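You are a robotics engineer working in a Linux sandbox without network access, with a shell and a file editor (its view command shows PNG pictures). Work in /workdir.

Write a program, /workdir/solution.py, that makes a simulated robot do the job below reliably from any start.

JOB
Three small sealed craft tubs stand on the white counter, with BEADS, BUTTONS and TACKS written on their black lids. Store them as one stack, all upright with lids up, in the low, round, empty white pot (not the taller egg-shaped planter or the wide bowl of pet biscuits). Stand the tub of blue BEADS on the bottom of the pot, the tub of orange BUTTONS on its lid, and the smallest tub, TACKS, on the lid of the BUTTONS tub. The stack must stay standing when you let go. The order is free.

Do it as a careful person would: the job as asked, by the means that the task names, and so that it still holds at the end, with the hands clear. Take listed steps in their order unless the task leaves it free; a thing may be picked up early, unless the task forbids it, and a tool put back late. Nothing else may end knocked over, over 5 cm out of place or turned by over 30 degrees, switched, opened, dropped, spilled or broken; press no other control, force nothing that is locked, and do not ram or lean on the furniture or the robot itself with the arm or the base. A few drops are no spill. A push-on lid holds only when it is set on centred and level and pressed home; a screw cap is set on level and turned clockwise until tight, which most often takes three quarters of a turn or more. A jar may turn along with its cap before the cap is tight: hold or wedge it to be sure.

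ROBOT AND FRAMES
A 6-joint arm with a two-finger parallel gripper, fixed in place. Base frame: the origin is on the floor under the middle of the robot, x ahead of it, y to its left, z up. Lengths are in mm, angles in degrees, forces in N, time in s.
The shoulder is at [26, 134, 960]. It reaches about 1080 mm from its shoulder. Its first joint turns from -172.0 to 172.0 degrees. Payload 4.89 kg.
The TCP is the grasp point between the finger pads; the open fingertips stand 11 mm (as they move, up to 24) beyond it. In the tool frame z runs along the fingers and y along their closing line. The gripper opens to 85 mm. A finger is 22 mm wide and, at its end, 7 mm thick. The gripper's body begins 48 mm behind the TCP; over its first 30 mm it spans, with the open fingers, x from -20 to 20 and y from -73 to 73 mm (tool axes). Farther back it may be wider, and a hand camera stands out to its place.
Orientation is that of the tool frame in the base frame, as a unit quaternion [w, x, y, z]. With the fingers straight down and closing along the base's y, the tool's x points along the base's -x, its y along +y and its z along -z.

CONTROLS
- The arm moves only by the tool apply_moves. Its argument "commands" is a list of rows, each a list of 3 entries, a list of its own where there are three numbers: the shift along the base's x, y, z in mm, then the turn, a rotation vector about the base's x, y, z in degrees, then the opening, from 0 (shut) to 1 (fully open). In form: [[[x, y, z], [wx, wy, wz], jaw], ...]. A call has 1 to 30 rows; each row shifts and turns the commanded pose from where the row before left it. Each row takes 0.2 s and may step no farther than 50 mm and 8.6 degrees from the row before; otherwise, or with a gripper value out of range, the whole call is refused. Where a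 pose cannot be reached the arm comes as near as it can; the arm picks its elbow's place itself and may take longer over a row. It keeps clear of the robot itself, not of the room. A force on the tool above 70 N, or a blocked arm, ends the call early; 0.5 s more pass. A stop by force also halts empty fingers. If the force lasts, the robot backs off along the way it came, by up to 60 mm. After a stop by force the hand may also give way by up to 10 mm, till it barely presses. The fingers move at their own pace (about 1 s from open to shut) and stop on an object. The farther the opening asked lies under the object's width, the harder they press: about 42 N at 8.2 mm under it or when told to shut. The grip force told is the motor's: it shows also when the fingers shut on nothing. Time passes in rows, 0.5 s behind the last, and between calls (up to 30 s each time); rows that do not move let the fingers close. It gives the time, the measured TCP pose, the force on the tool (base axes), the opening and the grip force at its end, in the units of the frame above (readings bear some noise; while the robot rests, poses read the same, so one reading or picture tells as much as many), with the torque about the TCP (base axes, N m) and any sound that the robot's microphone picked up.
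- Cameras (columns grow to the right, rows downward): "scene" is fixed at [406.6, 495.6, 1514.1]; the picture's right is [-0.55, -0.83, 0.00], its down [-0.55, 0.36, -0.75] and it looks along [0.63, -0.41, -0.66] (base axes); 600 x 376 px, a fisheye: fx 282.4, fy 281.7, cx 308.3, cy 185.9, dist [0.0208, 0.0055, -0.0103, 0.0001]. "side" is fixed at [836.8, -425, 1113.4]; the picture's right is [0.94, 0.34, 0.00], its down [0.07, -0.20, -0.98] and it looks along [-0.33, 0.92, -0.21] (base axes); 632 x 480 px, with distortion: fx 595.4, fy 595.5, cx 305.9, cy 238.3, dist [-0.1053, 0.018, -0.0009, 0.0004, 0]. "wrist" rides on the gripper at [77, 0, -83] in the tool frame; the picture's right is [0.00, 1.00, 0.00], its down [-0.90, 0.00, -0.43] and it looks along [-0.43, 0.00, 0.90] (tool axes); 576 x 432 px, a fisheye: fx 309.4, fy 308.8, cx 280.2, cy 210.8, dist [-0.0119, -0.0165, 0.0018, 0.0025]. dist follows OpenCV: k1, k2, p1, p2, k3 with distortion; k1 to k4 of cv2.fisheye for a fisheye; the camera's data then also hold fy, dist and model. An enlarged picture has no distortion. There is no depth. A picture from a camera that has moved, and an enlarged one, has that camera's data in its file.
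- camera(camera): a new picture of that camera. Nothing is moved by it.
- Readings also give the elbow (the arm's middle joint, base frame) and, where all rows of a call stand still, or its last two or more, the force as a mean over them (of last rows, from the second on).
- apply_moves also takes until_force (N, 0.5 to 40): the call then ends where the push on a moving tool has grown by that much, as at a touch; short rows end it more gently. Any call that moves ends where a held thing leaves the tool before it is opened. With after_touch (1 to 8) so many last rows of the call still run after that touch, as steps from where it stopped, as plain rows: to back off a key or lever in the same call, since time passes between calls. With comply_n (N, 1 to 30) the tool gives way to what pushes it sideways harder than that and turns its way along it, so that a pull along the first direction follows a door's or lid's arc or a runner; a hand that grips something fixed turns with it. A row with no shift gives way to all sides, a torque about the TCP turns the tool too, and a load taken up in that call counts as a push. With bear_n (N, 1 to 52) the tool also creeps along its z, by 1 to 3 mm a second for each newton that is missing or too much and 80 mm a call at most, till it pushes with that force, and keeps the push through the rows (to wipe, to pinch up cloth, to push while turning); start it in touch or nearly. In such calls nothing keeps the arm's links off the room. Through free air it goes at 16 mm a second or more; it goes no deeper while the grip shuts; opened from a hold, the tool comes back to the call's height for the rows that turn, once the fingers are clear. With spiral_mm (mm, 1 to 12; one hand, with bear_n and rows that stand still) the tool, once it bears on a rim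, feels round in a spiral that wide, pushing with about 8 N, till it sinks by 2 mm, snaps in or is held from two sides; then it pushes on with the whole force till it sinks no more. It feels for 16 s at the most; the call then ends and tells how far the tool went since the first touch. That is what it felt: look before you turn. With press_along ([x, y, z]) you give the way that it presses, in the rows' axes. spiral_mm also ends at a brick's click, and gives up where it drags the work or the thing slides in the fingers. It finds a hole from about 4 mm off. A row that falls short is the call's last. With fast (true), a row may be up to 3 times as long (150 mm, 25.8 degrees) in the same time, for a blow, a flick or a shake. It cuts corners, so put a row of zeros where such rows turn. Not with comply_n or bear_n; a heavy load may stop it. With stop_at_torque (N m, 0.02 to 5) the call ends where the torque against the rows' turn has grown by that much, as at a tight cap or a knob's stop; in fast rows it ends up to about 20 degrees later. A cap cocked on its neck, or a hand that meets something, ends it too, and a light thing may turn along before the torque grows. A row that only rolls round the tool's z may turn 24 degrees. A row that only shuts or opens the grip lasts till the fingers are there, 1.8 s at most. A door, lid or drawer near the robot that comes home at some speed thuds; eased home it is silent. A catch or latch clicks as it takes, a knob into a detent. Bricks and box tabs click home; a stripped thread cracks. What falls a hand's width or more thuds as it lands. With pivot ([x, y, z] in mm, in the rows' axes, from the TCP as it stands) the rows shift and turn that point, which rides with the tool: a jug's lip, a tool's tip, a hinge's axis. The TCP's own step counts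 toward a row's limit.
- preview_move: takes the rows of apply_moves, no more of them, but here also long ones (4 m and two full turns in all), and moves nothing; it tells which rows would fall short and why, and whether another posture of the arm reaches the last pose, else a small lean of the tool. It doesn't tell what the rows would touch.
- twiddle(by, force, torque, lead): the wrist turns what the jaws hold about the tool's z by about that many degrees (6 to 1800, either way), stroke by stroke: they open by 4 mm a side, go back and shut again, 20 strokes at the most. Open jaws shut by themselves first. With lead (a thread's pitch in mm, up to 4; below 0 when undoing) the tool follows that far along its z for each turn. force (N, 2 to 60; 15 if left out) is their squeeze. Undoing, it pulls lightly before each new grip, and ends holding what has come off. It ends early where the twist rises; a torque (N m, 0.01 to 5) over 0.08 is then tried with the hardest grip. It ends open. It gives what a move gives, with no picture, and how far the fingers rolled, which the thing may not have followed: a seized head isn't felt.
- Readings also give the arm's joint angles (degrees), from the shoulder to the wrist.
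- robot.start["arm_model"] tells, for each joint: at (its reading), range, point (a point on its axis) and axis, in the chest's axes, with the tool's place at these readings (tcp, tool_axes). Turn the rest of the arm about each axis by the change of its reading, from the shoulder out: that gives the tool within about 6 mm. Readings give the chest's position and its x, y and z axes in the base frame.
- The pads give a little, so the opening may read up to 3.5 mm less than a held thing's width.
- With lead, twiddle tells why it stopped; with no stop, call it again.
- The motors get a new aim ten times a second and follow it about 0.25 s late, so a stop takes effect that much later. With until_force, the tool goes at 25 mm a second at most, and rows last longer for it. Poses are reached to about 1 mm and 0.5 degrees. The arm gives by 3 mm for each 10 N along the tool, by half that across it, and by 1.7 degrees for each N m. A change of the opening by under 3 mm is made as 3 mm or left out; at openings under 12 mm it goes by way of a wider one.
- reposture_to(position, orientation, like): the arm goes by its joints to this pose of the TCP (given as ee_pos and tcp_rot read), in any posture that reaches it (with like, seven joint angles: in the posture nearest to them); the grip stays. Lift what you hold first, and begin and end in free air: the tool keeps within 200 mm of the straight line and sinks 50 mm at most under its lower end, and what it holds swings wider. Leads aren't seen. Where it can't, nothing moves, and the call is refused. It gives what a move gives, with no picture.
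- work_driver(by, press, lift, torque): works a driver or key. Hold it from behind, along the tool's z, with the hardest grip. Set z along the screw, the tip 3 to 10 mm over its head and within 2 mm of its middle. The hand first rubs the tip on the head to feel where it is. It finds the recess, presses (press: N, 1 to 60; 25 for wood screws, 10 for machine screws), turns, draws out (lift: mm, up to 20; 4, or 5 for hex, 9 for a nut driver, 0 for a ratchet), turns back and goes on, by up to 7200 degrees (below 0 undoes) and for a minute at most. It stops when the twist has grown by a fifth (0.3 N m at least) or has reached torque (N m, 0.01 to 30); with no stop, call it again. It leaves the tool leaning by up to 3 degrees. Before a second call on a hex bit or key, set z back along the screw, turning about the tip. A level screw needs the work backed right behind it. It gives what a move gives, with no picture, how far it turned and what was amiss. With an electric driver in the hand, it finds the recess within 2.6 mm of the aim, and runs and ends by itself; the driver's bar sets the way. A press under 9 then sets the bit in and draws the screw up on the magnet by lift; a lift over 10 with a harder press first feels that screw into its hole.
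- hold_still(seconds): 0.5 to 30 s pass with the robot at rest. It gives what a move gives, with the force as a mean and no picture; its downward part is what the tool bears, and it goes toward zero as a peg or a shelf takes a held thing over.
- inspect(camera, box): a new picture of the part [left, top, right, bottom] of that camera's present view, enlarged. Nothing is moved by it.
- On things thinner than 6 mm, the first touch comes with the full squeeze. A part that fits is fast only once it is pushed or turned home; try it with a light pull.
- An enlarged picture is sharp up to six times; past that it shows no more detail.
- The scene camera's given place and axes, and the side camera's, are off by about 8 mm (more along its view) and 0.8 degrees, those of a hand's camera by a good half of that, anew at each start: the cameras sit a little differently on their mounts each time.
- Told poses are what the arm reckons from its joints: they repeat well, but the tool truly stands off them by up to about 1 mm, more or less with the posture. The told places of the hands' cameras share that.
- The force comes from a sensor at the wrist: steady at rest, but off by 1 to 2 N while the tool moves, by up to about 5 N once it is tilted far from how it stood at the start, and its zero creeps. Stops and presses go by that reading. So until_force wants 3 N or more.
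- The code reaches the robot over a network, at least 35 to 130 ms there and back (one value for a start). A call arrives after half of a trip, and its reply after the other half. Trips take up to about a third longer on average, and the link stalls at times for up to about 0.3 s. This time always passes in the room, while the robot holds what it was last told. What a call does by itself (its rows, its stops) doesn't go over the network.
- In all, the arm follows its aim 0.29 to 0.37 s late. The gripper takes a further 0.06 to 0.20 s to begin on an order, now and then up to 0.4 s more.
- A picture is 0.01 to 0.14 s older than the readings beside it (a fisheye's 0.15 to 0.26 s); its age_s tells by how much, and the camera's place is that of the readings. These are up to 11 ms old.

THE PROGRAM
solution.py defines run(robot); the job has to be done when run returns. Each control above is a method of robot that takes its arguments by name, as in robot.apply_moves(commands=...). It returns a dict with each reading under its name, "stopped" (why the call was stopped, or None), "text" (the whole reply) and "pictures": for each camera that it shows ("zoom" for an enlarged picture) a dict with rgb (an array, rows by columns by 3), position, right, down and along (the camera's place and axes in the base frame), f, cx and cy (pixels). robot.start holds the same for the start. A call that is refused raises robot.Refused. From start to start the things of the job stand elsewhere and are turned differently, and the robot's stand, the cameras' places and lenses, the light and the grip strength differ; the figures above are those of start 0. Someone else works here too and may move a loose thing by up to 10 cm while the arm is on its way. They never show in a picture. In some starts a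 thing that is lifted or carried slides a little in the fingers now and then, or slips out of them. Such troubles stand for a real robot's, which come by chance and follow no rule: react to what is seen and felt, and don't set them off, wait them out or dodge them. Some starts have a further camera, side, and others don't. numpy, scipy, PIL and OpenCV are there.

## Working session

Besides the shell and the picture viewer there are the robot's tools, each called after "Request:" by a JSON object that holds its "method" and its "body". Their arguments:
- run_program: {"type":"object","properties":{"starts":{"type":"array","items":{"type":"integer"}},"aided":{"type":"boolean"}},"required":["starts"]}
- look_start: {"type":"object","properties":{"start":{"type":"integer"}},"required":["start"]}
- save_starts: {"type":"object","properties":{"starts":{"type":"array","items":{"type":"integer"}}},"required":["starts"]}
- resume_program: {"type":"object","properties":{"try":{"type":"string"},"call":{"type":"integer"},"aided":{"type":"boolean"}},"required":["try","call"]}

Start 0 reads:
clock: 0.0
ee_pos: [391.0, 222.4, 1053.5]
tcp_rot: [0.0, 0.0, 1.0, 0.0]
ft_force: [0.0, 0.0, 0.0]
ft_torque: [0.0, 0.0, 0.0]
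width: 85.1
gripper_force: 0.2
joint angles: [14.3, -14.9, 0.0, 115.9, 101.1, 90.0, 14.3]
elbow: [-48.2, -20.0, 1371.1]
chest position: [0.1, 0.2, 960.1]
chest axes: [[1.0, 0.0, 0.0], [0.0, 1.0, 0.0], [0.0, 0.0, 1.0]]
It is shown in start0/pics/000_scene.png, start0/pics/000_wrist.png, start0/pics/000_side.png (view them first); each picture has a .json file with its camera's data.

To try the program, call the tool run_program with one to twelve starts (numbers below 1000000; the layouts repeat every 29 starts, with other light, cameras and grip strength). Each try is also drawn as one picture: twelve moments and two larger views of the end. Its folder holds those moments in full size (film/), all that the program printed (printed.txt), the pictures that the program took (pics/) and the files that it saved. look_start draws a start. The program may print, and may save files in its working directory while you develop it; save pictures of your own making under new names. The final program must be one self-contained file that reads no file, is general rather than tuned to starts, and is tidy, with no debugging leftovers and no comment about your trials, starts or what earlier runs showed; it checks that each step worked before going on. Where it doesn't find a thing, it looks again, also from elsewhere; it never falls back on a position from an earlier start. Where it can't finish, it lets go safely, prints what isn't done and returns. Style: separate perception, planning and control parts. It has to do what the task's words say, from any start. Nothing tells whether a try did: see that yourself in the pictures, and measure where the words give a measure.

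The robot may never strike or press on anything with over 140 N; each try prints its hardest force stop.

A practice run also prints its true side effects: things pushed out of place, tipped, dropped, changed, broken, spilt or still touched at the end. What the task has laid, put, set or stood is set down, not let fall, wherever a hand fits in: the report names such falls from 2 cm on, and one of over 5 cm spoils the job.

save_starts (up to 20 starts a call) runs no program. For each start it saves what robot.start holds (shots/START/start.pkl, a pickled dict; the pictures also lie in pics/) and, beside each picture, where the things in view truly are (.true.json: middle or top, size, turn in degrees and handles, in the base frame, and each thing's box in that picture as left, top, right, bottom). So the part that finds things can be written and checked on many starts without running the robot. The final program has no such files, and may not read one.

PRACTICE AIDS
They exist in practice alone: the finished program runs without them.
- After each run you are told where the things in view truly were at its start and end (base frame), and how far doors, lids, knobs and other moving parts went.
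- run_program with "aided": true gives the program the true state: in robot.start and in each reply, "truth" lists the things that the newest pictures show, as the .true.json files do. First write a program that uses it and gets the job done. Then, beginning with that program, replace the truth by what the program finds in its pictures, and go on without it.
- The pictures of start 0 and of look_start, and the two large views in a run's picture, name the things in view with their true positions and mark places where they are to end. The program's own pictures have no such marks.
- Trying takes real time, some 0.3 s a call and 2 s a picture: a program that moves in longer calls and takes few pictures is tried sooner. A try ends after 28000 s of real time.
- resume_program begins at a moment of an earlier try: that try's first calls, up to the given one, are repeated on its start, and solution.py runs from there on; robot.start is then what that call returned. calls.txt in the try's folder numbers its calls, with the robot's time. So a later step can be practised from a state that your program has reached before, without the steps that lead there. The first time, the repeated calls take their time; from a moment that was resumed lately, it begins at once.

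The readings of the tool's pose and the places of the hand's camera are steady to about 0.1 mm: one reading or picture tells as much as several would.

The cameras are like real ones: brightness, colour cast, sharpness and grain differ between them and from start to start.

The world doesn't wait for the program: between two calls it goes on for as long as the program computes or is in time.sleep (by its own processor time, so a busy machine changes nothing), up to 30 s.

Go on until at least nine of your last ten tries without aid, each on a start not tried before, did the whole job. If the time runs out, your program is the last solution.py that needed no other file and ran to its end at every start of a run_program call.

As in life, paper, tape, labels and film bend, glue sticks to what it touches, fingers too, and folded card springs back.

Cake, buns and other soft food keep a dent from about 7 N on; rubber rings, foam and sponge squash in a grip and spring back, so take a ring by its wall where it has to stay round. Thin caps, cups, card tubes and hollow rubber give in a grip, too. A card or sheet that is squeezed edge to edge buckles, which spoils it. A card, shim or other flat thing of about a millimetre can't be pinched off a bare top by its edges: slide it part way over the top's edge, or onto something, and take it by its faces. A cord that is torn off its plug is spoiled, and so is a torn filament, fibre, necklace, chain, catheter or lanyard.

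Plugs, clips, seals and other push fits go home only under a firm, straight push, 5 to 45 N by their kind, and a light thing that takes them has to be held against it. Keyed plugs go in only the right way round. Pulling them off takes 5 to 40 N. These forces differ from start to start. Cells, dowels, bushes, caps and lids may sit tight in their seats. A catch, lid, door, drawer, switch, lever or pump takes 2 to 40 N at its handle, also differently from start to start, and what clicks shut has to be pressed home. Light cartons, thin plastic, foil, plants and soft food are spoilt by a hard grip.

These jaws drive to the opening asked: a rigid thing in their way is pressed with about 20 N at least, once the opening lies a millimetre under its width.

```bash
cd /workdir; ls -laR . | head -50; cat start0/pics/*.json; nproc; python3 -c "import cv2, scipy, numpy; print(cv2.__version__, scipy.__version__, numpy.__version__)"; pip list 2>/dev/null
```

```text
.:
total 16
drwxr-xr-x  4 agent agent 4096 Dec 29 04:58 .
drwxr-xr-x 22 root  root  4096 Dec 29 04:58 ..
drwxr-xr-x  2 agent agent 4096 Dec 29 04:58 pics
drwxr-xr-x  3 agent agent 4096 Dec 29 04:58 start0

./pics:
total 8
drwxr-xr-x 2 agent agent 4096 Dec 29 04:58 .
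drwxr-xr-x 4 agent agent 4096 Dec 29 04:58 ..

./start0:
total 12
drwxr-xr-x 3 agent agent 4096 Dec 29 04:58 .
drwxr-xr-x 4 agent agent 4096 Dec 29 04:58 ..
drwxr-xr-x 2 agent agent 4096 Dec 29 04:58 pics

./start0/pics:
total 1104
drwxr-xr-x 2 agent agent   4096 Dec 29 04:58 .
drwxr-xr-x 3 agent agent   4096 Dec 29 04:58 ..
-rw-r--r-- 1 agent agent    273 Jan  1  1970 000_scene.json
-rw-r--r-- 1 agent agent 347198 Jan  1  1970 000_scene.png
-rw-r--r-- 1 agent agent    273 Jan  1  1970 000_side.json
-rw-r--r-- 1 agent agent 412726 Jan  1  1970 000_side.png
-rw-r--r-- 1 agent agent    271 Jan  1  1970 000_wrist.json
-rw-r--r-- 1 agent agent 344439 Jan  1  1970 000_wrist.png
{"position": [406.6, 495.6, 1514.1], "right": [-0.5508, -0.8346, 0.0], "down": [-0.5499, 0.3629, -0.7522], "along": [0.6278, -0.4144, -0.6589], "f": 282.4, "cx": 308.3, "cy": 185.9, "fy": 281.7, "dist": [0.0208, 0.0055, -0.0103, 0.0001], "model": "fisheye", "age_s": 0.178}{"position": [836.8, -425.0, 1113.4], "right": [0.9418, 0.3362, 0.0], "down": [0.0699, -0.1959, -0.9781], "along": [-0.3288, 0.9212, -0.208], "f": 595.4, "cx": 305.9, "cy": 238.3, "fy": 595.5, "dist": [-0.1053, 0.018, -0.0009, 0.0004, 0], "model": "radial", "age_s": 0.039}{"position": [313.6, 222.1, 1135.9], "right": [-0.0003, 1.0, 0.0016], "down": [0.9021, -0.0003, 0.4316], "along": [0.4316, 0.0016, -0.9021], "f": 309.4, "cx": 280.2, "cy": 210.8, "fy": 308.8, "dist": [-0.0119, -0.0165, 0.0018, 0.0025], "model": "fisheye", "age_s": 0.262}2
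4.12.0 1.16.1 2.3.5
```

View /workdir/start0/pics/000_scene.png

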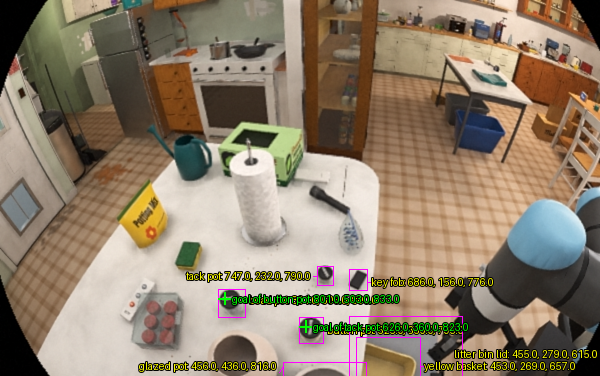

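View /workdir/start0/pics/000_wrist.png

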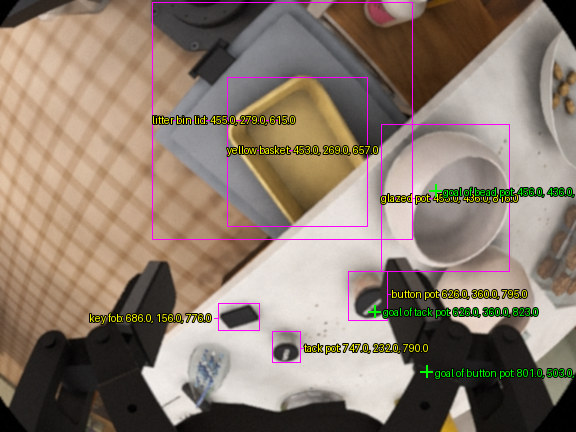

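View /workdir/start0/pics/000_side.png

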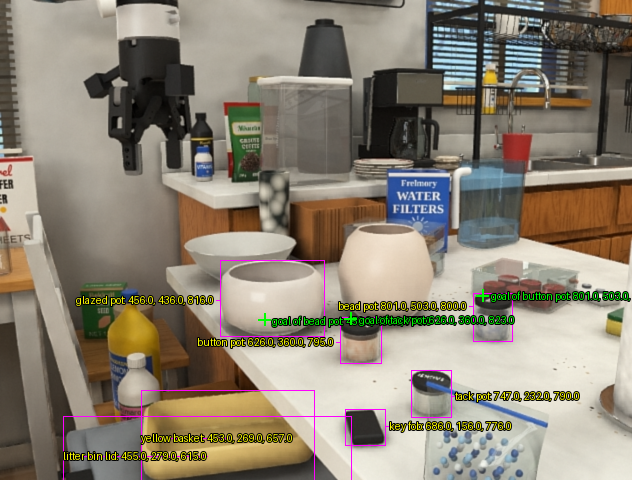

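Request:
{"method": "save_starts", "body": {"starts": [0,1,2,3,4,5,6,7,8,9,10,11,12,13,14,15,16,17,18,19]}}

```text
shots/0: start.pkl, pics/000_scene.true.json, pics/000_wrist.true.json, pics/000_side.true.json
shots/1: start.pkl, pics/000_scene.true.json, pics/000_wrist.true.json, pics/000_side.true.json
shots/2: start.pkl, pics/000_scene.true.json, pics/000_wrist.true.json, pics/000_side.true.json
shots/3: start.pkl, pics/000_scene.true.json, pics/000_wrist.true.json, pics/000_side.true.json
shots/4: start.pkl, pics/000_scene.true.json, pics/000_wrist.true.json, pics/000_side.true.json
shots/5: start.pkl, pics/000_scene.true.json, pics/000_wrist.true.json, pics/000_side.true.json
shots/6: start.pkl, pics/000_scene.true.json, pics/000_wrist.true.json, pics/000_side.true.json
shots/7: start.pkl, pics/000_scene.true.json, pics/000_wrist.true.json, pics/000_side.true.json
shots/8: start.pkl, pics/000_scene.true.json, pics/000_wrist.true.json, pics/000_side.true.json
shots/9: start.pkl, pics/000_scene.true.json, pics/000_wrist.true.json, pics/000_side.true.json
shots/10: start.pkl, pics/000_scene.true.json, pics/000_wrist.true.json, pics/000_side.true.json
shots/11: start.pkl, pics/000_scene.true.json, pics/000_wrist.true.json, pics/000_side.true.json
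shots/12: start.pkl, pics/000_scene.true.json, pics/000_wrist.true.json, pics/000_side.true.json
shots/13: start.pkl, pics/000_scene.true.json, pics/000_wrist.true.json, pics/000_side.true.json
shots/14: start.pkl, pics/000_scene.true.json, pics/000_wrist.true.json, pics/000_side.true.json
shots/15: start.pkl, pics/000_scene.true.json, pics/000_wrist.true.json, pics/000_side.true.json
shots/16: start.pkl, pics/000_scene.true.json, pics/000_wrist.true.json, pics/000_side.true.json
shots/17: start.pkl, pics/000_scene.true.json, pics/000_wrist.true.json, pics/000_side.true.json
shots/18: start.pkl, pics/000_scene.true.json, pics/000_wrist.true.json, pics/000_side.true.json
shots/19: start.pkl, pics/000_scene.true.json, pics/000_wrist.true.json, pics/000_side.true.json
```

```bash
cd /workdir; ls -R shots/0; cat shots/0/pics/*.true.json; python3 -c "
import pickle
d=pickle.load(open('shots/0/start.pkl','rb'))
for k,v in d.items():
    if k=='pictures':
        for c,p in v.items():
            print(c,{a:(b if a!='rgb' else b.shape) for a,b in p.items()})
    else: print(k,v)
"
```

```text
shots/0:
pics
start.pkl

shots/0/pics:
000_scene.json
000_scene.png
000_scene.true.json
000_side.json
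000_side.png
000_side.true.json
000_wrist.json
000_wrist.png
000_wrist.true.json
{"time_s": 0.0, "things": [{"name": "bead pot", "centre": [801.0, 503.0, 800.0], "size": [58.0, 55.0, 60.0], "yaw": -114.0, "tilt": 0, "foot_top_z": [770.0, 830.0], "box": [218, 289, 245, 317]}, {"name": "glazed pot", "top": [456.0, 436.0, 775.0], "size": [83.0, 83.0], "yaw": -145.0}, {"name": "button pot", "centre": [626.0, 360.0, 795.0], "size": [58.0, 55.0, 50.0], "yaw": 142.0, "tilt": 0, "foot_top_z": [770.0, 820.0], "box": [299, 317, 323, 343]}, {"name": "tack pot", "centre": [747.0, 232.0, 790.0], "size": [46.0, 44.0, 40.0], "yaw": 172.0, "tilt": 0, "foot_top_z": [770.0, 810.0], "box": [317, 266, 333, 285]}, {"name": "glazed pot", "centre": [456.0, 436.0, 816.0], "size": [172.0, 164.0, 92.0], "yaw": -145.0, "tilt": 0, "foot_top_z": [770.0, 862.0], "box": [283, 362, 366, 436]}, {"name": "key fob", "centre": [686.0, 156.0, 776.0], "size": [60.0, 35.0, 12.0], "yaw": -65.0, "tilt": 0, "foot_top_z": [770.0, 782.0], "box": [349, 269, 367, 290]}, {"name": "yellow basket", "centre": [453.0, 269.0, 657.0], "size": [160.0, 235.0, 55.0], "yaw": -57.0, "tilt": 0, "foot_top_z": [630.0, 685.0], "box": [356, 337, 420, 412]}, {"name": "litter bin lid", "centre": [455.0, 279.0, 615.0], "handles": [[366.0, 47.0, 612.0]], "moves": "turns", "axis": [-0.71, 0.71, 0.0], "pivot": [616.0, 439.0, 604.0], "now": -0.0, "shut_open": [0.0, 80.0], "box": [349, 316, 462, 448]}]}{"time_s": 0.0, "things": [{"name": "bead pot", "centre": [801.0, 503.0, 800.0], "size": [58.0, 55.0, 60.0], "yaw": -114.0, "tilt": 0, "foot_top_z": [770.0, 830.0], "box": [473, 293, 512, 341]}, {"name": "glazed pot", "top": [456.0, 436.0, 775.0], "size": [83.0, 83.0], "yaw": -145.0}, {"name": "button pot", "centre": [626.0, 360.0, 795.0], "size":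 [58.0, 55.0, 50.0], "yaw": 142.0, "tilt": 0, "foot_top_z": [770.0, 820.0], "box": [340, 317, 381, 363]}, {"name": "tack pot", "centre": [747.0, 232.0, 790.0], "size": [46.0, 44.0, 40.0], "yaw": 172.0, "tilt": 0, "foot_top_z": [770.0, 810.0], "box": [411, 370, 451, 417]}, {"name": "glazed pot", "centre": [456.0, 436.0, 816.0], "size": [172.0, 164.0, 92.0], "yaw": -145.0, "tilt": 0, "foot_top_z": [770.0, 862.0], "box": [220, 260, 324, 336]}, {"name": "key fob", "centre": [686.0, 156.0, 776.0], "size": [60.0, 35.0, 12.0], "yaw": -65.0, "tilt": 0, "foot_top_z": [770.0, 782.0], "box": [345, 409, 385, 445]}, {"name": "yellow basket", "centre": [453.0, 269.0, 657.0], "size": [160.0, 235.0, 55.0], "yaw": -57.0, "tilt": 0, "foot_top_z": [630.0, 685.0], "box": [141, 390, 314, 482]}, {"name": "litter bin lid", "centre": [455.0, 279.0, 615.0], "handles": [[366.0, 47.0, 612.0]], "moves": "turns", "axis": [-0.71, 0.71, 0.0], "pivot": [616.0, 439.0, 604.0], "now": -0.0, "shut_open": [0.0, 80.0], "box": [63, 416, 351, 495]}]}{"time_s": 0.0, "things": [{"name": "bead pot", "centre": [801.0, 503.0, 800.0], "size": [58.0, 55.0, 60.0], "yaw": -114.0, "tilt": 0, "foot_top_z": [770.0, 830.0]}, {"name": "glazed pot", "top": [456.0, 436.0, 775.0], "size": [83.0, 83.0], "yaw": -145.0}, {"name": "button pot", "centre": [626.0, 360.0, 795.0], "size": [58.0, 55.0, 50.0], "yaw": 142.0, "tilt": 0, "foot_top_z": [770.0, 820.0], "box": [348, 271, 387, 320]}, {"name": "tack pot", "centre": [747.0, 232.0, 790.0], "size": [46.0, 44.0, 40.0], "yaw": 172.0, "tilt": 0, "foot_top_z": [770.0, 810.0], "box": [272, 331, 300, 362]}, {"name": "glazed pot", "centre": [456.0, 436.0, 816.0], "size": [172.0, 164.0, 92.0], "yaw": -145.0, "tilt": 0, "foot_top_z": [770.0, 862.0], "box": [381, 124, 509, 271]}, {"name": "key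 fob", "centre": [686.0, 156.0, 776.0], "size": [60.0, 35.0, 12.0], "yaw": -65.0, "tilt": 0, "foot_top_z": [770.0, 782.0], "box": [218, 303, 259, 330]}, {"name": "yellow basket", "centre": [453.0, 269.0, 657.0], "size": [160.0, 235.0, 55.0], "yaw": -57.0, "tilt": 0, "foot_top_z": [630.0, 685.0], "box": [227, 77, 367, 226]}, {"name": "litter bin lid", "centre": [455.0, 279.0, 615.0], "handles": [[366.0, 47.0, 612.0]], "moves": "turns", "axis": [-0.71, 0.71, 0.0], "pivot": [616.0, 439.0, 604.0], "now": -0.0, "shut_open": [0.0, 80.0], "box": [152, 2, 412, 239]}]}stopped None
text clock: 0.0
ee_pos: [391.0, 222.4, 1053.5]
tcp_rot: [0.0, 0.0, 1.0, 0.0]
ft_force: [0.0, 0.0, 0.0]
ft_torque: [0.0, 0.0, 0.0]
width: 85.1
gripper_force: 0.2
joint angles: [14.3, -14.9, 0.0, 115.9, 101.1, 90.0, 14.3]
elbow: [-48.2, -20.0, 1371.1]
chest position: [0.1, 0.2, 960.1]
chest axes: [[1.0, 0.0, 0.0], [0.0, 1.0, 0.0], [0.0, 0.0, 1.0]]
clock 0.0
ee_pos [391.0, 222.4, 1053.5]
tcp_rot [0.0, 0.0, 1.0, 0.0]
ft_force [0.0, 0.0, 0.0]
ft_torque [0.0, 0.0, 0.0]
width 85.1
gripper_force 0.2
joint angles [14.3, -14.9, 0.0, 115.9, 101.1, 90.0, 14.3]
elbow [-48.2, -20.0, 1371.1]
chest position [0.1, 0.2, 960.1]
chest axes [[1.0, 0.0, 0.0], [0.0, 1.0, 0.0], [0.0, 0.0, 1.0]]
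scene {'position': array([ 406.6,  495.6, 1514.1]), 'right': array([-0.5508, -0.8346,  0.    ]), 'down': array([-0.5499,  0.3629, -0.7522]), 'along': array([ 0.6278, -0.4144, -0.6589]), 'f': 282.4, 'cx': 308.3, 'cy': 185.9, 'fy': 281.7, 'dist': array([ 0.0208,  0.0055, -0.0103,  0.0001]), 'model': 'fisheye', 'age_s': 0.178, 'rgb': (376, 600, 3)}
wrist {'position': array([ 313.6,  222.1, 1135.9]), 'right': array([-3.0e-04,  1.0e+00,  1.6e-03]), 'down': array([ 9.021e-01, -3.000e-04,  4.316e-01]), 'along': array([ 0.4316,  0.0016, -0.9021]), 'f': 309.4, 'cx': 280.2, 'cy': 210.8, 'fy': 308.8, 'dist': array([-0.0119, -0.0165,  0.0018,  0.0025]), 'model': 'fisheye', 'age_s': 0.262, 'rgb': (432, 576, 3)}
side {'position': array([ 836.8, -425. , 1113.4]), 'right': array([0.9418, 0.3362, 0.    ]), 'down': array([ 0.0699, -0.1959, -0.9781]), 'along': array([-0.3288,  0.9212, -0.208 ]), 'f': 595.4, 'cx': 305.9, 'cy': 238.3, 'fy': 595.5, 'dist': array([-0.1053,  0.018 , -0.0009,  0.0004,  0.    ]), 'model': 'radial', 'age_s': 0.039, 'rgb': (480, 632, 3)}
arm_model {'at': [14.27, -14.9, 0.0, 115.95, 101.09, 89.99, 14.26], 'range': [[-170.0, 170.0], [-95.0, 112.0], [0.0, 0.0], [2.0, 164.0], [-66.0, 273.0], [-170.0, 170.0], [-175.0, 175.0]], 'point': [[60.0, 0.0, 0.0], [26.0, 133.7, 0.0], [26.0, 133.7, 0.0], [-47.6, -20.1, 410.7], [325.3, 74.7, 335.6], [293.9, 197.8, 335.6], [390.9, 222.5, 235.6]], 'axis': [[0.0, 0.0, 1.0], [-0.2465, 0.9691, 0.0], [0.0, 0.0, 0.0], [-0.2465, 0.9691, 0.0], [0.2465, -0.9691, 0.0], [-0.9691, -0.2465, -0.0006], [0.0005, 0.0003, -1.0]], 'slides': [False, False, False, False, False, False, False], 'tcp': [391.0, 222.5, 93.6], 'tool_axes': [[-1.0, -0.0002, -0.0005], [-0.0002, 1.0, 0.0003], [0.0005, 0.0003, -1.0]]}
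```

Request:
{"method": "save_starts", "body": {"starts": [20,21,22,23,24,25,26,27,28,29,30,31,32,33,34,35,36,37,38,39]}}

```text
shots/20: start.pkl, pics/000_scene.true.json, pics/000_wrist.true.json, pics/000_side.true.json
shots/21: start.pkl, pics/000_scene.true.json, pics/000_wrist.true.json, pics/000_side.true.json
shots/22: start.pkl, pics/000_scene.true.json, pics/000_wrist.true.json, pics/000_side.true.json
shots/23: start.pkl, pics/000_scene.true.json, pics/000_wrist.true.json, pics/000_side.true.json
shots/24: start.pkl, pics/000_scene.true.json, pics/000_wrist.true.json, pics/000_side.true.json
shots/25: start.pkl, pics/000_scene.true.json, pics/000_wrist.true.json, pics/000_side.true.json
shots/26: start.pkl, pics/000_scene.true.json, pics/000_wrist.true.json, pics/000_side.true.json
shots/27: start.pkl, pics/000_scene.true.json, pics/000_wrist.true.json, pics/000_side.true.json
shots/28: start.pkl, pics/000_scene.true.json, pics/000_wrist.true.json, pics/000_side.true.json
shots/29: start.pkl, pics/000_scene.true.json, pics/000_wrist.true.json, pics/000_side.true.json
shots/30: start.pkl, pics/000_scene.true.json, pics/000_wrist.true.json, pics/000_side.true.json
shots/31: start.pkl, pics/000_scene.true.json, pics/000_wrist.true.json, pics/000_side.true.json
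shots/32: start.pkl, pics/000_scene.true.json, pics/000_wrist.true.json, pics/000_side.true.json
shots/33: start.pkl, pics/000_scene.true.json, pics/000_wrist.true.json, pics/000_side.true.json
shots/34: start.pkl, pics/000_scene.true.json, pics/000_wrist.true.json, pics/000_side.true.json
shots/35: start.pkl, pics/000_scene.true.json, pics/000_wrist.true.json, pics/000_side.true.json
shots/36: start.pkl, pics/000_scene.true.json, pics/000_wrist.true.json, pics/000_side.true.json
shots/37: start.pkl, pics/000_scene.true.json, pics/000_wrist.true.json, pics/000_side.true.json
shots/38: start.pkl, pics/000_scene.true.json, pics/000_wrist.true.json, pics/000_side.true.json
shots/39: start.pkl, pics/000_scene.true.json, pics/000_wrist.true.json, pics/000_side.true.json
```

```bash
cd /workdir; cat > summ.py <<'E'
import pickle, json, glob, sys, numpy as np
np.set_printoptions(precision=2, suppress=True)
for s in range(int(sys.argv[1]),int(sys.argv[2])):
    d=pickle.load(open(f'shots/{s}/start.pkl','rb'))
    th={}
    for f in glob.glob(f'shots/{s}/pics/*.true.json'):
        for t in json.load(open(f))['things']:
            th[t['name']+('_top' if 'top' in t else '')]=t
    print('==',s,list(d['pictures']),d['ee_pos'],d['tcp_rot'],d['chest position'], d['joint angles'])
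    for c,p in d['pictures'].items(): print('   ',c,p['position'],p['along'],p['f'],p['model'],p['rgb'].shape)
    for k,t in sorted(th.items()):
        print('   ',k,t.get('centre',t.get('top')),t.get('size'),t.get('yaw'),t.get('foot_top_z'))
E
python3 summ.py 0 14
```

```text
== 0 ['scene', 'wrist', 'side'] [391.0, 222.4, 1053.5] [0.0, 0.0, 1.0, 0.0] [0.1, 0.2, 960.1] [14.3, -14.9, 0.0, 115.9, 101.1, 90.0, 14.3]
    scene [ 406.6  495.6 1514.1] [ 0.63 -0.41 -0.66] 282.4 fisheye (376, 600, 3)
    wrist [ 313.6  222.1 1135.9] [ 0.43  0.   -0.9 ] 309.4 fisheye (432, 576, 3)
    side [ 836.8 -425.  1113.4] [-0.33  0.92 -0.21] 595.4 radial (480, 632, 3)
    bead pot [801.0, 503.0, 800.0] [58.0, 55.0, 60.0] -114.0 [770.0, 830.0]
    button pot [626.0, 360.0, 795.0] [58.0, 55.0, 50.0] 142.0 [770.0, 820.0]
    glazed pot [456.0, 436.0, 816.0] [172.0, 164.0, 92.0] -145.0 [770.0, 862.0]
    glazed pot_top [456.0, 436.0, 775.0] [83.0, 83.0] -145.0 None
    key fob [686.0, 156.0, 776.0] [60.0, 35.0, 12.0] -65.0 [770.0, 782.0]
    litter bin lid [455.0, 279.0, 615.0] None None None
    tack pot [747.0, 232.0, 790.0] [46.0, 44.0, 40.0] 172.0 [770.0, 810.0]
    yellow basket [453.0, 269.0, 657.0] [160.0, 235.0, 55.0] -57.0 [630.0, 685.0]
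== 1 ['scene', 'wrist', 'side'] [550.6, 104.3, 1103.8] [0.0, -0.001, 1.0, 0.0] [-0.2, -0.2, 959.9] [-3.5, -0.9, 0.0, 96.7, 95.8, 90.0, -3.6]
    scene [ 409.   501.  1355.6] [ 0.85  0.09 -0.51] 282.4 fisheye (376, 600, 3)
    wrist [ 474.3  103.1 1186.1] [ 0.43  0.   -0.9 ] 309.4 fisheye (432, 576, 3)
    side [1177.2 -695.  1141.6] [-0.42  0.89 -0.16] 595.4 radial (480, 632, 3)
    bead pot [844.0, 231.0, 800.0] [58.0, 55.0, 60.0] -67.0 [770.0, 830.0]
    button pot [788.0, 367.0, 795.0] [58.0, 55.0, 50.0] -48.0 [770.0, 820.0]
    glazed pot [548.0, 435.0, 816.0] [172.0, 164.0, 92.0] -45.0 [770.0, 862.0]
    glazed pot_top [548.0, 435.0, 775.0] [83.0, 83.0] -45.0 None
    key fob [792.0, 121.0, 776.0] [60.0, 35.0, 12.0] -65.0 [770.0, 782.0]
    tack pot [899.0, 442.0, 790.0] [46.0, 44.0, 40.0] 172.0 [770.0, 810.0]
== 2 ['scene', 'wrist', 'side'] [623.9, -48.3, 1091.0] [0.0, 0.0, 1.0, 0.0] [0.1, -0.1, 960.0] [-18.6, 8.2, 0.0, 88.8, 97.0, 90.0, -18.6]
    scene [  59.3  651.3 1516.5] [ 0.89  0.12 -0.43] 282.4 fisheye (376, 600, 3)
    wrist [ 546.5  -48.4 1173.7] [ 0.43  0.   -0.9 ] 309.4 fisheye (432, 576, 3)
    side [  -4.1  607.6 1305. ] [ 0.73 -0.48 -0.49] 587.8 radial (480, 632, 3)
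    bag of glass beads [884.0, 14.0, 820.0] [120.0, 78.0, 100.0] -25.0 [770.0, 870.0]
    bead pot [767.0, 329.0, 800.0] [58.0, 55.0, 60.0] -160.0 [770.0, 830.0]
    button pot [677.0, 214.0, 795.0] [58.0, 55.0, 50.0] 14.0 [770.0, 820.0]
    glazed pot_top [519.0, 361.0, 775.0] [83.0, 83.0] -60.0 None
    key fob [757.0, 85.0, 776.0] [60.0, 35.0, 12.0] -65.0 [770.0, 782.0]
    tack pot [993.0, 105.0, 790.0] [46.0, 44.0, 40.0] -27.0 [770.0, 810.0]
== 3 ['scene', 'wrist', 'side'] [243.9, 551.9, 1080.5] [0.0, 0.0, 1.0, 0.0] [-0.2, -0.1, 959.8] [58.3, 10.6, 0.0, 87.5, 98.1, 90.0, 58.3]
    scene [  60.4 -498.5 1360.2] [ 0.99  0.14 -0.07] 282.4 fisheye (376, 600, 3)
    wrist [ 167.9  552.4 1162.9] [ 0.43 -0.   -0.9 ] 309.4 fisheye (432, 576, 3)
    side [ 782.5 -337.9 1165. ] [-0.25  0.92 -0.29] 589.1 radial (480, 632, 3)
    bead pot [827.0, 344.0, 800.0] [58.0, 55.0, 60.0] 18.0 [770.0, 830.0]
    button pot [786.0, 246.0, 795.0] [58.0, 55.0, 50.0] 92.0 [770.0, 820.0]
    glazed pot [546.0, 409.0, 816.0] [172.0, 164.0, 92.0] 155.0 [770.0, 862.0]
    pet biscuit [372.0, 711.0, 780.0] [28.0, 18.0, 13.0] 45.0 [774.0, 787.0]
    speckled bowl [346.0, 686.0, 809.0] [236.0, 224.0, 77.0] -45.0 [770.0, 847.0]
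    tack pot [808.0, 440.0, 790.0] [46.0, 44.0, 40.0] 114.0 [770.0, 810.0]
    tall tumbler [354.0, 856.0, 875.0] [74.0, 74.0, 210.0] -45.0 [770.0, 980.0]
== 4 ['scene', 'wrist', 'side'] [440.4, 374.5, 1050.9] [0.0, 0.0, 1.0, 0.0] [-0.0, 0.1, 959.9] [30.0, 4.7, 0.0, 98.6, 103.4, 90.0, 30.1]
    scene [ 408.3  648.1 1514.9] [ 0.79 -0.18 -0.58] 282.4 fisheye (376, 600, 3)
    wrist [ 363.7  375.5 1133.5] [ 0.43 -0.   -0.9 ] 309.4 fisheye (432, 576, 3)
    side [ 827.6 -422.5 1100.6] [-0.22  0.96 -0.19] 568.5 radial (480, 632, 3)
    bead pot [654.0, 395.0, 800.0] [58.0, 55.0, 60.0] 23.0 [770.0, 830.0]
    button pot [692.0, 220.0, 795.0] [58.0, 55.0, 50.0] -50.0 [770.0, 820.0]
    glazed pot [513.0, 470.0, 816.0] [172.0, 164.0, 92.0] -45.0 [770.0, 862.0]
    glazed pot_top [513.0, 470.0, 775.0] [83.0, 83.0] -45.0 None
    pet biscuit [321.0, 711.0, 780.0] [28.0, 18.0, 13.0] 135.0 [774.0, 787.0]
    round planter [689.0, 548.0, 845.0] [164.0, 156.0, 150.0] -45.0 [770.0, 920.0]
    speckled bowl [346.0, 686.0, 809.0] [236.0, 224.0, 77.0] -45.0 [770.0, 847.0]
    tack pot [943.0, 445.0, 790.0] [46.0, 44.0, 40.0] 110.0 [770.0, 810.0]
    yellow basket [523.0, 269.0, 657.0] [160.0, 235.0, 55.0] -57.0 [630.0, 685.0]
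== 5 ['scene', 'wrist', 'side'] [560.4, 23.5, 1123.2] [0.0, 0.0, 1.0, 0.0] [0.1, -0.1, 960.0] [-12.8, -1.2, 0.0, 94.1, 92.9, 90.0, -12.8]
    scene [  45.5  640.3 1511.3] [-0.31 -0.67 -0.67] 282.4 fisheye (376, 600, 3)
    wrist [ 484.1   24.3 1205.5] [ 0.43 -0.   -0.9 ] 309.4 fisheye (432, 576, 3)
    side [ 718.9 -610.5 1162.4] [-0.05  0.97 -0.22] 551.4 radial (480, 632, 3)
    bead pot [970.0, 124.0, 800.0] [58.0, 55.0, 60.0] -48.0 [770.0, 830.0]
    button pot [697.0, 171.0, 795.0] [58.0, 55.0, 50.0] -118.0 [770.0, 820.0]
    glazed pot_top [528.0, 361.0, 775.0] [83.0, 83.0] -126.0 None
    key fob [757.0, 85.0, 776.0] [60.0, 35.0, 12.0] -65.0 [770.0, 782.0]
    tack pot [643.0, 258.0, 790.0] [46.0, 44.0, 40.0] -92.0 [770.0, 810.0]
== 6 ['scene', 'wrist', 'side'] [400.9, 231.8, 1103.1] [0.001, 0.0, 1.0, 0.001] [-0.1, -0.1, 959.9] [15.2, -13.8, 0.0, 107.9, 94.2, 90.0, 15.2]
    scene [  50.4 -489.6 1520.1] [ 0.04  1.   -0.09] 282.4 fisheye (376, 600, 3)
    wrist [ 323.2  231.  1185.2] [ 0.43  0.   -0.9 ] 309.4 fisheye (432, 576, 3)
    side [1025.5 -371.7 1099.2] [-0.52  0.83 -0.18] 595.4 radial (480, 632, 3)
    bead pot [753.0, 422.0, 800.0] [58.0, 55.0, 60.0] 7.0 [770.0, 830.0]
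    button pot [592.0, 235.0, 795.0] [58.0, 55.0, 50.0] 142.0 [770.0, 820.0]
    glazed pot [494.0, 387.0, 816.0] [172.0, 164.0, 92.0] 33.0 [770.0, 862.0]
    glazed pot_top [494.0, 387.0, 775.0] [83.0, 83.0] 33.0 None
    tack pot [868.0, 319.0, 790.0] [46.0, 44.0, 40.0] 151.0 [770.0, 810.0]
== 7 ['scene', 'wrist', 'side'] [427.4, 357.0, 1083.7] [0.0, 0.0, 1.0, 0.0] [-0.1, 0.2, 959.9] [29.0, 0.9, 0.0, 97.8, 98.7, 90.0, 29.0]
    scene [  46.4 -641.4 1516.2] [-0.34  0.82 -0.46] 282.4 fisheye (376, 600, 3)
    wrist [ 350.1  356.3 1166. ] [ 0.43 -0.   -0.9 ] 309.4 fisheye (432, 576, 3)
    side [1110.8 -605.  1341.4] [-0.45  0.83 -0.32] 595.4 radial (480, 632, 3)
    bead pot [733.0, 449.0, 800.0] [58.0, 55.0, 60.0] 12.0 [770.0, 830.0]
    button pot [658.0, 256.0, 795.0] [58.0, 55.0, 50.0] 71.0 [770.0, 820.0]
    glazed pot [448.0, 441.0, 816.0] [172.0, 164.0, 92.0] 46.0 [770.0, 862.0]
    glazed pot_top [448.0, 441.0, 775.0] [83.0, 83.0] 46.0 None
    key fob [686.0, 156.0, 776.0] [60.0, 35.0, 12.0] -65.0 [770.0, 782.0]
    pet biscuit [301.0, 661.0, 780.0] [28.0, 18.0, 13.0] -45.0 [774.0, 787.0]
    round planter [619.0, 548.0, 845.0] [164.0, 156.0, 150.0] -45.0 [770.0, 920.0]
    tack pot [860.0, 382.0, 790.0] [46.0, 44.0, 40.0] -16.0 [770.0, 810.0]
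    yellow basket [453.0, 269.0, 657.0] [160.0, 235.0, 55.0] -57.0 [630.0, 685.0]
== 8 ['scene', 'wrist', 'side'] [450.7, -327.6, 1092.8] [0.0, 0.0, 1.0, 0.0] [-0.0, 0.0, 960.0] [-55.2, 0.5, 0.0, 96.9, 97.4, 90.0, -55.2]
    scene [ 226.  -497.8 1352.7] [ 0.57  0.2  -0.79] 282.4 fisheye (376, 600, 3)
    wrist [ 374.6 -327.9 1175.4] [ 0.43  0.   -0.9 ] 309.4 fisheye (432, 576, 3)
    side [   0.  -777.  1218.3] [ 0.72  0.6  -0.36] 559.6 radial (480, 632, 3)
    bag of glass beads [297.0, -530.0, 820.0] [120.0, 78.0, 100.0] -115.0 [770.0, 870.0]
    bead pot [510.0, -415.0, 800.0] [58.0, 55.0, 60.0] -128.0 [770.0, 830.0]
    button pot [540.0, -268.0, 795.0] [58.0, 55.0, 50.0] -126.0 [770.0, 820.0]
    glazed pot [682.0, -159.0, 816.0] [172.0, 164.0, 92.0] -135.0 [770.0, 862.0]
    key fob [368.0, -403.0, 776.0] [60.0, 35.0, 12.0] -155.0 [770.0, 782.0]
    paper towel roll [509.0, -735.0, 918.0] [124.0, 124.0, 280.0] -135.0 [778.0, 1058.0]
    round planter [760.0, -336.0, 845.0] [164.0, 156.0, 150.0] -135.0 [770.0, 920.0]
    tack pot [698.0, -566.0, 790.0] [46.0, 44.0, 40.0] -36.0 [770.0, 810.0]
== 9 ['scene', 'wrist', 'side'] [597.3, 18.5, 1131.3] [0.0, 0.0, 1.0, 0.0] [0.0, 0.1, 959.9] [-12.5, 3.9, 0.0, 87.6, 91.5, 90.0, -12.5]
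    scene [ 218.1  641.8 1514.6] [-0.18 -0.77 -0.61] 282.4 fisheye (376, 600, 3)
    wrist [ 520.6   17.4 1213.9] [ 0.43  0.   -0.9 ] 309.4 fisheye (432, 576, 3)
    side [ 330.4 -428.4 1105.7] [ 0.33  0.93 -0.18] 595.4 radial (480, 632, 3)
    bag of glass beads [884.0, 14.0, 820.0] [120.0, 78.0, 100.0] -25.0 [770.0, 870.0]
    bead pot [933.0, 339.0, 800.0] [58.0, 55.0, 60.0] -92.0 [770.0, 830.0]
    button pot [703.0, 198.0, 795.0] [58.0, 55.0, 50.0] 14.0 [770.0, 820.0]
    glazed pot [564.0, 329.0, 816.0] [172.0, 164.0, 92.0] 128.0 [770.0, 862.0]
    glazed pot_top [564.0, 329.0, 775.0] [83.0, 83.0] 128.0 None
    key fob [757.0, 85.0, 776.0] [60.0, 35.0, 12.0] -65.0 [770.0, 782.0]
    tack pot [769.0, 311.0, 790.0] [46.0, 44.0, 40.0] -105.0 [770.0, 810.0]
== 10 ['scene', 'wrist', 'side'] [386.8, 380.8, 1146.0] [0.0, 0.0, 1.0, 0.0] [0.1, -0.1, 960.0] [33.9, -1.1, 0.0, 90.7, 89.5, 90.0, 33.9]
    scene [  52.2  643.  1513.4] [ 0.21 -0.66 -0.72] 282.4 fisheye (376, 600, 3)
    wrist [ 308.8  380.5 1228.4] [ 0.43 -0.   -0.9 ] 309.4 fisheye (432, 576, 3)
    side [  30.1  718.4 1281.5] [ 0.76 -0.51 -0.41] 595.4 radial (480, 632, 3)
    bead pot [949.0, 444.0, 800.0] [58.0, 55.0, 60.0] -126.0 [770.0, 830.0]
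    button pot [687.0, 363.0, 795.0] [58.0, 55.0, 50.0] -92.0 [770.0, 820.0]
    glazed pot [548.0, 435.0, 816.0] [172.0, 164.0, 92.0] -45.0 [770.0, 862.0]
    glazed pot_top [548.0, 435.0, 775.0] [83.0, 83.0] -45.0 None
    pet biscuit [356.0, 625.0, 780.0] [28.0, 18.0, 13.0] -135.0 [774.0, 787.0]
    speckled bowl [382.0, 651.0, 809.0] [236.0, 224.0, 77.0] -45.0 [770.0, 847.0]
    tack pot [1032.0, 98.0, 790.0] [46.0, 44.0, 40.0] -100.0 [770.0, 810.0]
== 11 ['scene', 'wrist', 'side'] [554.9, -58.6, 1039.7] [0.0, 0.0, 1.0, 0.0] [0.1, -0.0, 960.1] [-22.3, 0.3, 0.0, 105.0, 105.2, 90.0, -22.3]
    scene [ 410.   496.9 1360. ] [ 0.95 -0.29 -0.09] 282.4 fisheye (376, 600, 3)
    wrist [ 477.5  -58.6 1122.2] [ 0.43  0.   -0.9 ] 309.4 fisheye (432, 576, 3)
    side [   7.8  528.1 1178.7] [ 0.84 -0.43 -0.32] 585.8 radial (480, 632, 3)
    bag of glass beads [919.0, 49.0, 820.0] [120.0, 78.0, 100.0] -25.0 [770.0, 870.0]
    bead pot [861.0, 416.0, 800.0] [58.0, 55.0, 60.0] 168.0 [770.0, 830.0]
    button pot [725.0, 190.0, 795.0] [58.0, 55.0, 50.0] 154.0 [770.0, 820.0]
    glazed pot_top [619.0, 357.0, 775.0] [83.0, 83.0] 137.0 None
    key fob [792.0, 120.0, 776.0] [60.0, 35.0, 12.0] -65.0 [770.0, 782.0]
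    tack pot [1032.0, 83.0, 790.0] [46.0, 44.0, 40.0] -123.0 [770.0, 810.0]
== 12 ['scene', 'wrist', 'side'] [367.5, 312.4, 1076.9] [0.0, -0.002, 1.0, -0.001] [0.1, -0.1, 960.0] [27.7, -9.5, 0.0, 108.3, 98.8, 90.0, 27.4]
    scene [ 220.6  642.1 1514.2] [ 0.06 -0.76 -0.65] 282.4 fisheye (376, 600, 3)
    wrist [ 289.9  311.6 1159.3] [ 0.43 -0.   -0.9 ] 309.4 fisheye (432, 576, 3)
    side [1155.4 -237.6 1097.8] [-0.67  0.71 -0.21] 595.4 radial (480, 632, 3)
    bead pot [843.0, 313.0, 800.0] [58.0, 55.0, 60.0] 178.0 [770.0, 830.0]
    button pot [680.0, 267.0, 795.0] [58.0, 55.0, 50.0] 134.0 [770.0, 820.0]
    glazed pot [563.0, 400.0, 816.0] [172.0, 164.0, 92.0] -121.0 [770.0, 862.0]
    glazed pot_top [563.0, 400.0, 775.0] [83.0, 83.0] -121.0 None
    pet biscuit [407.0, 625.0, 780.0] [28.0, 18.0, 13.0] -45.0 [774.0, 787.0]
    speckled bowl [382.0, 651.0, 809.0] [236.0, 224.0, 77.0] -45.0 [770.0, 847.0]
    tack pot [800.0, 212.0, 790.0] [46.0, 44.0, 40.0] 4.0 [770.0, 810.0]
== 13 ['scene', 'wrist', 'side'] [611.7, -186.9, 1103.0] [0.0, 0.0, 1.0, 0.0] [-0.1, -0.0, 960.1] [-32.1, 10.3, 0.0, 84.5, 94.8, 90.0, -32.1]
    scene [ 404.2  640.5 1359.5] [ 0.4  -0.91 -0.15] 282.4 fisheye (376, 600, 3)
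    wrist [ 535.  -187.9 1185.7] [ 0.43  0.   -0.9 ] 309.4 fisheye (432, 576, 3)
    side [-217.   544.9 1102.7] [ 0.9  -0.39 -0.2 ] 595.4 radial (480, 632, 3)
    bead pot [737.0, 360.0, 800.0] [58.0, 55.0, 60.0] -18.0 [770.0, 830.0]
    button pot [684.0, 285.0, 795.0] [58.0, 55.0, 50.0] -21.0 [770.0, 820.0]
    glazed pot_top [512.0, 470.0, 775.0] [83.0, 83.0] -45.0 None
    tack pot [830.0, 460.0, 790.0] [46.0, 44.0, 40.0] -134.0 [770.0, 810.0]
```

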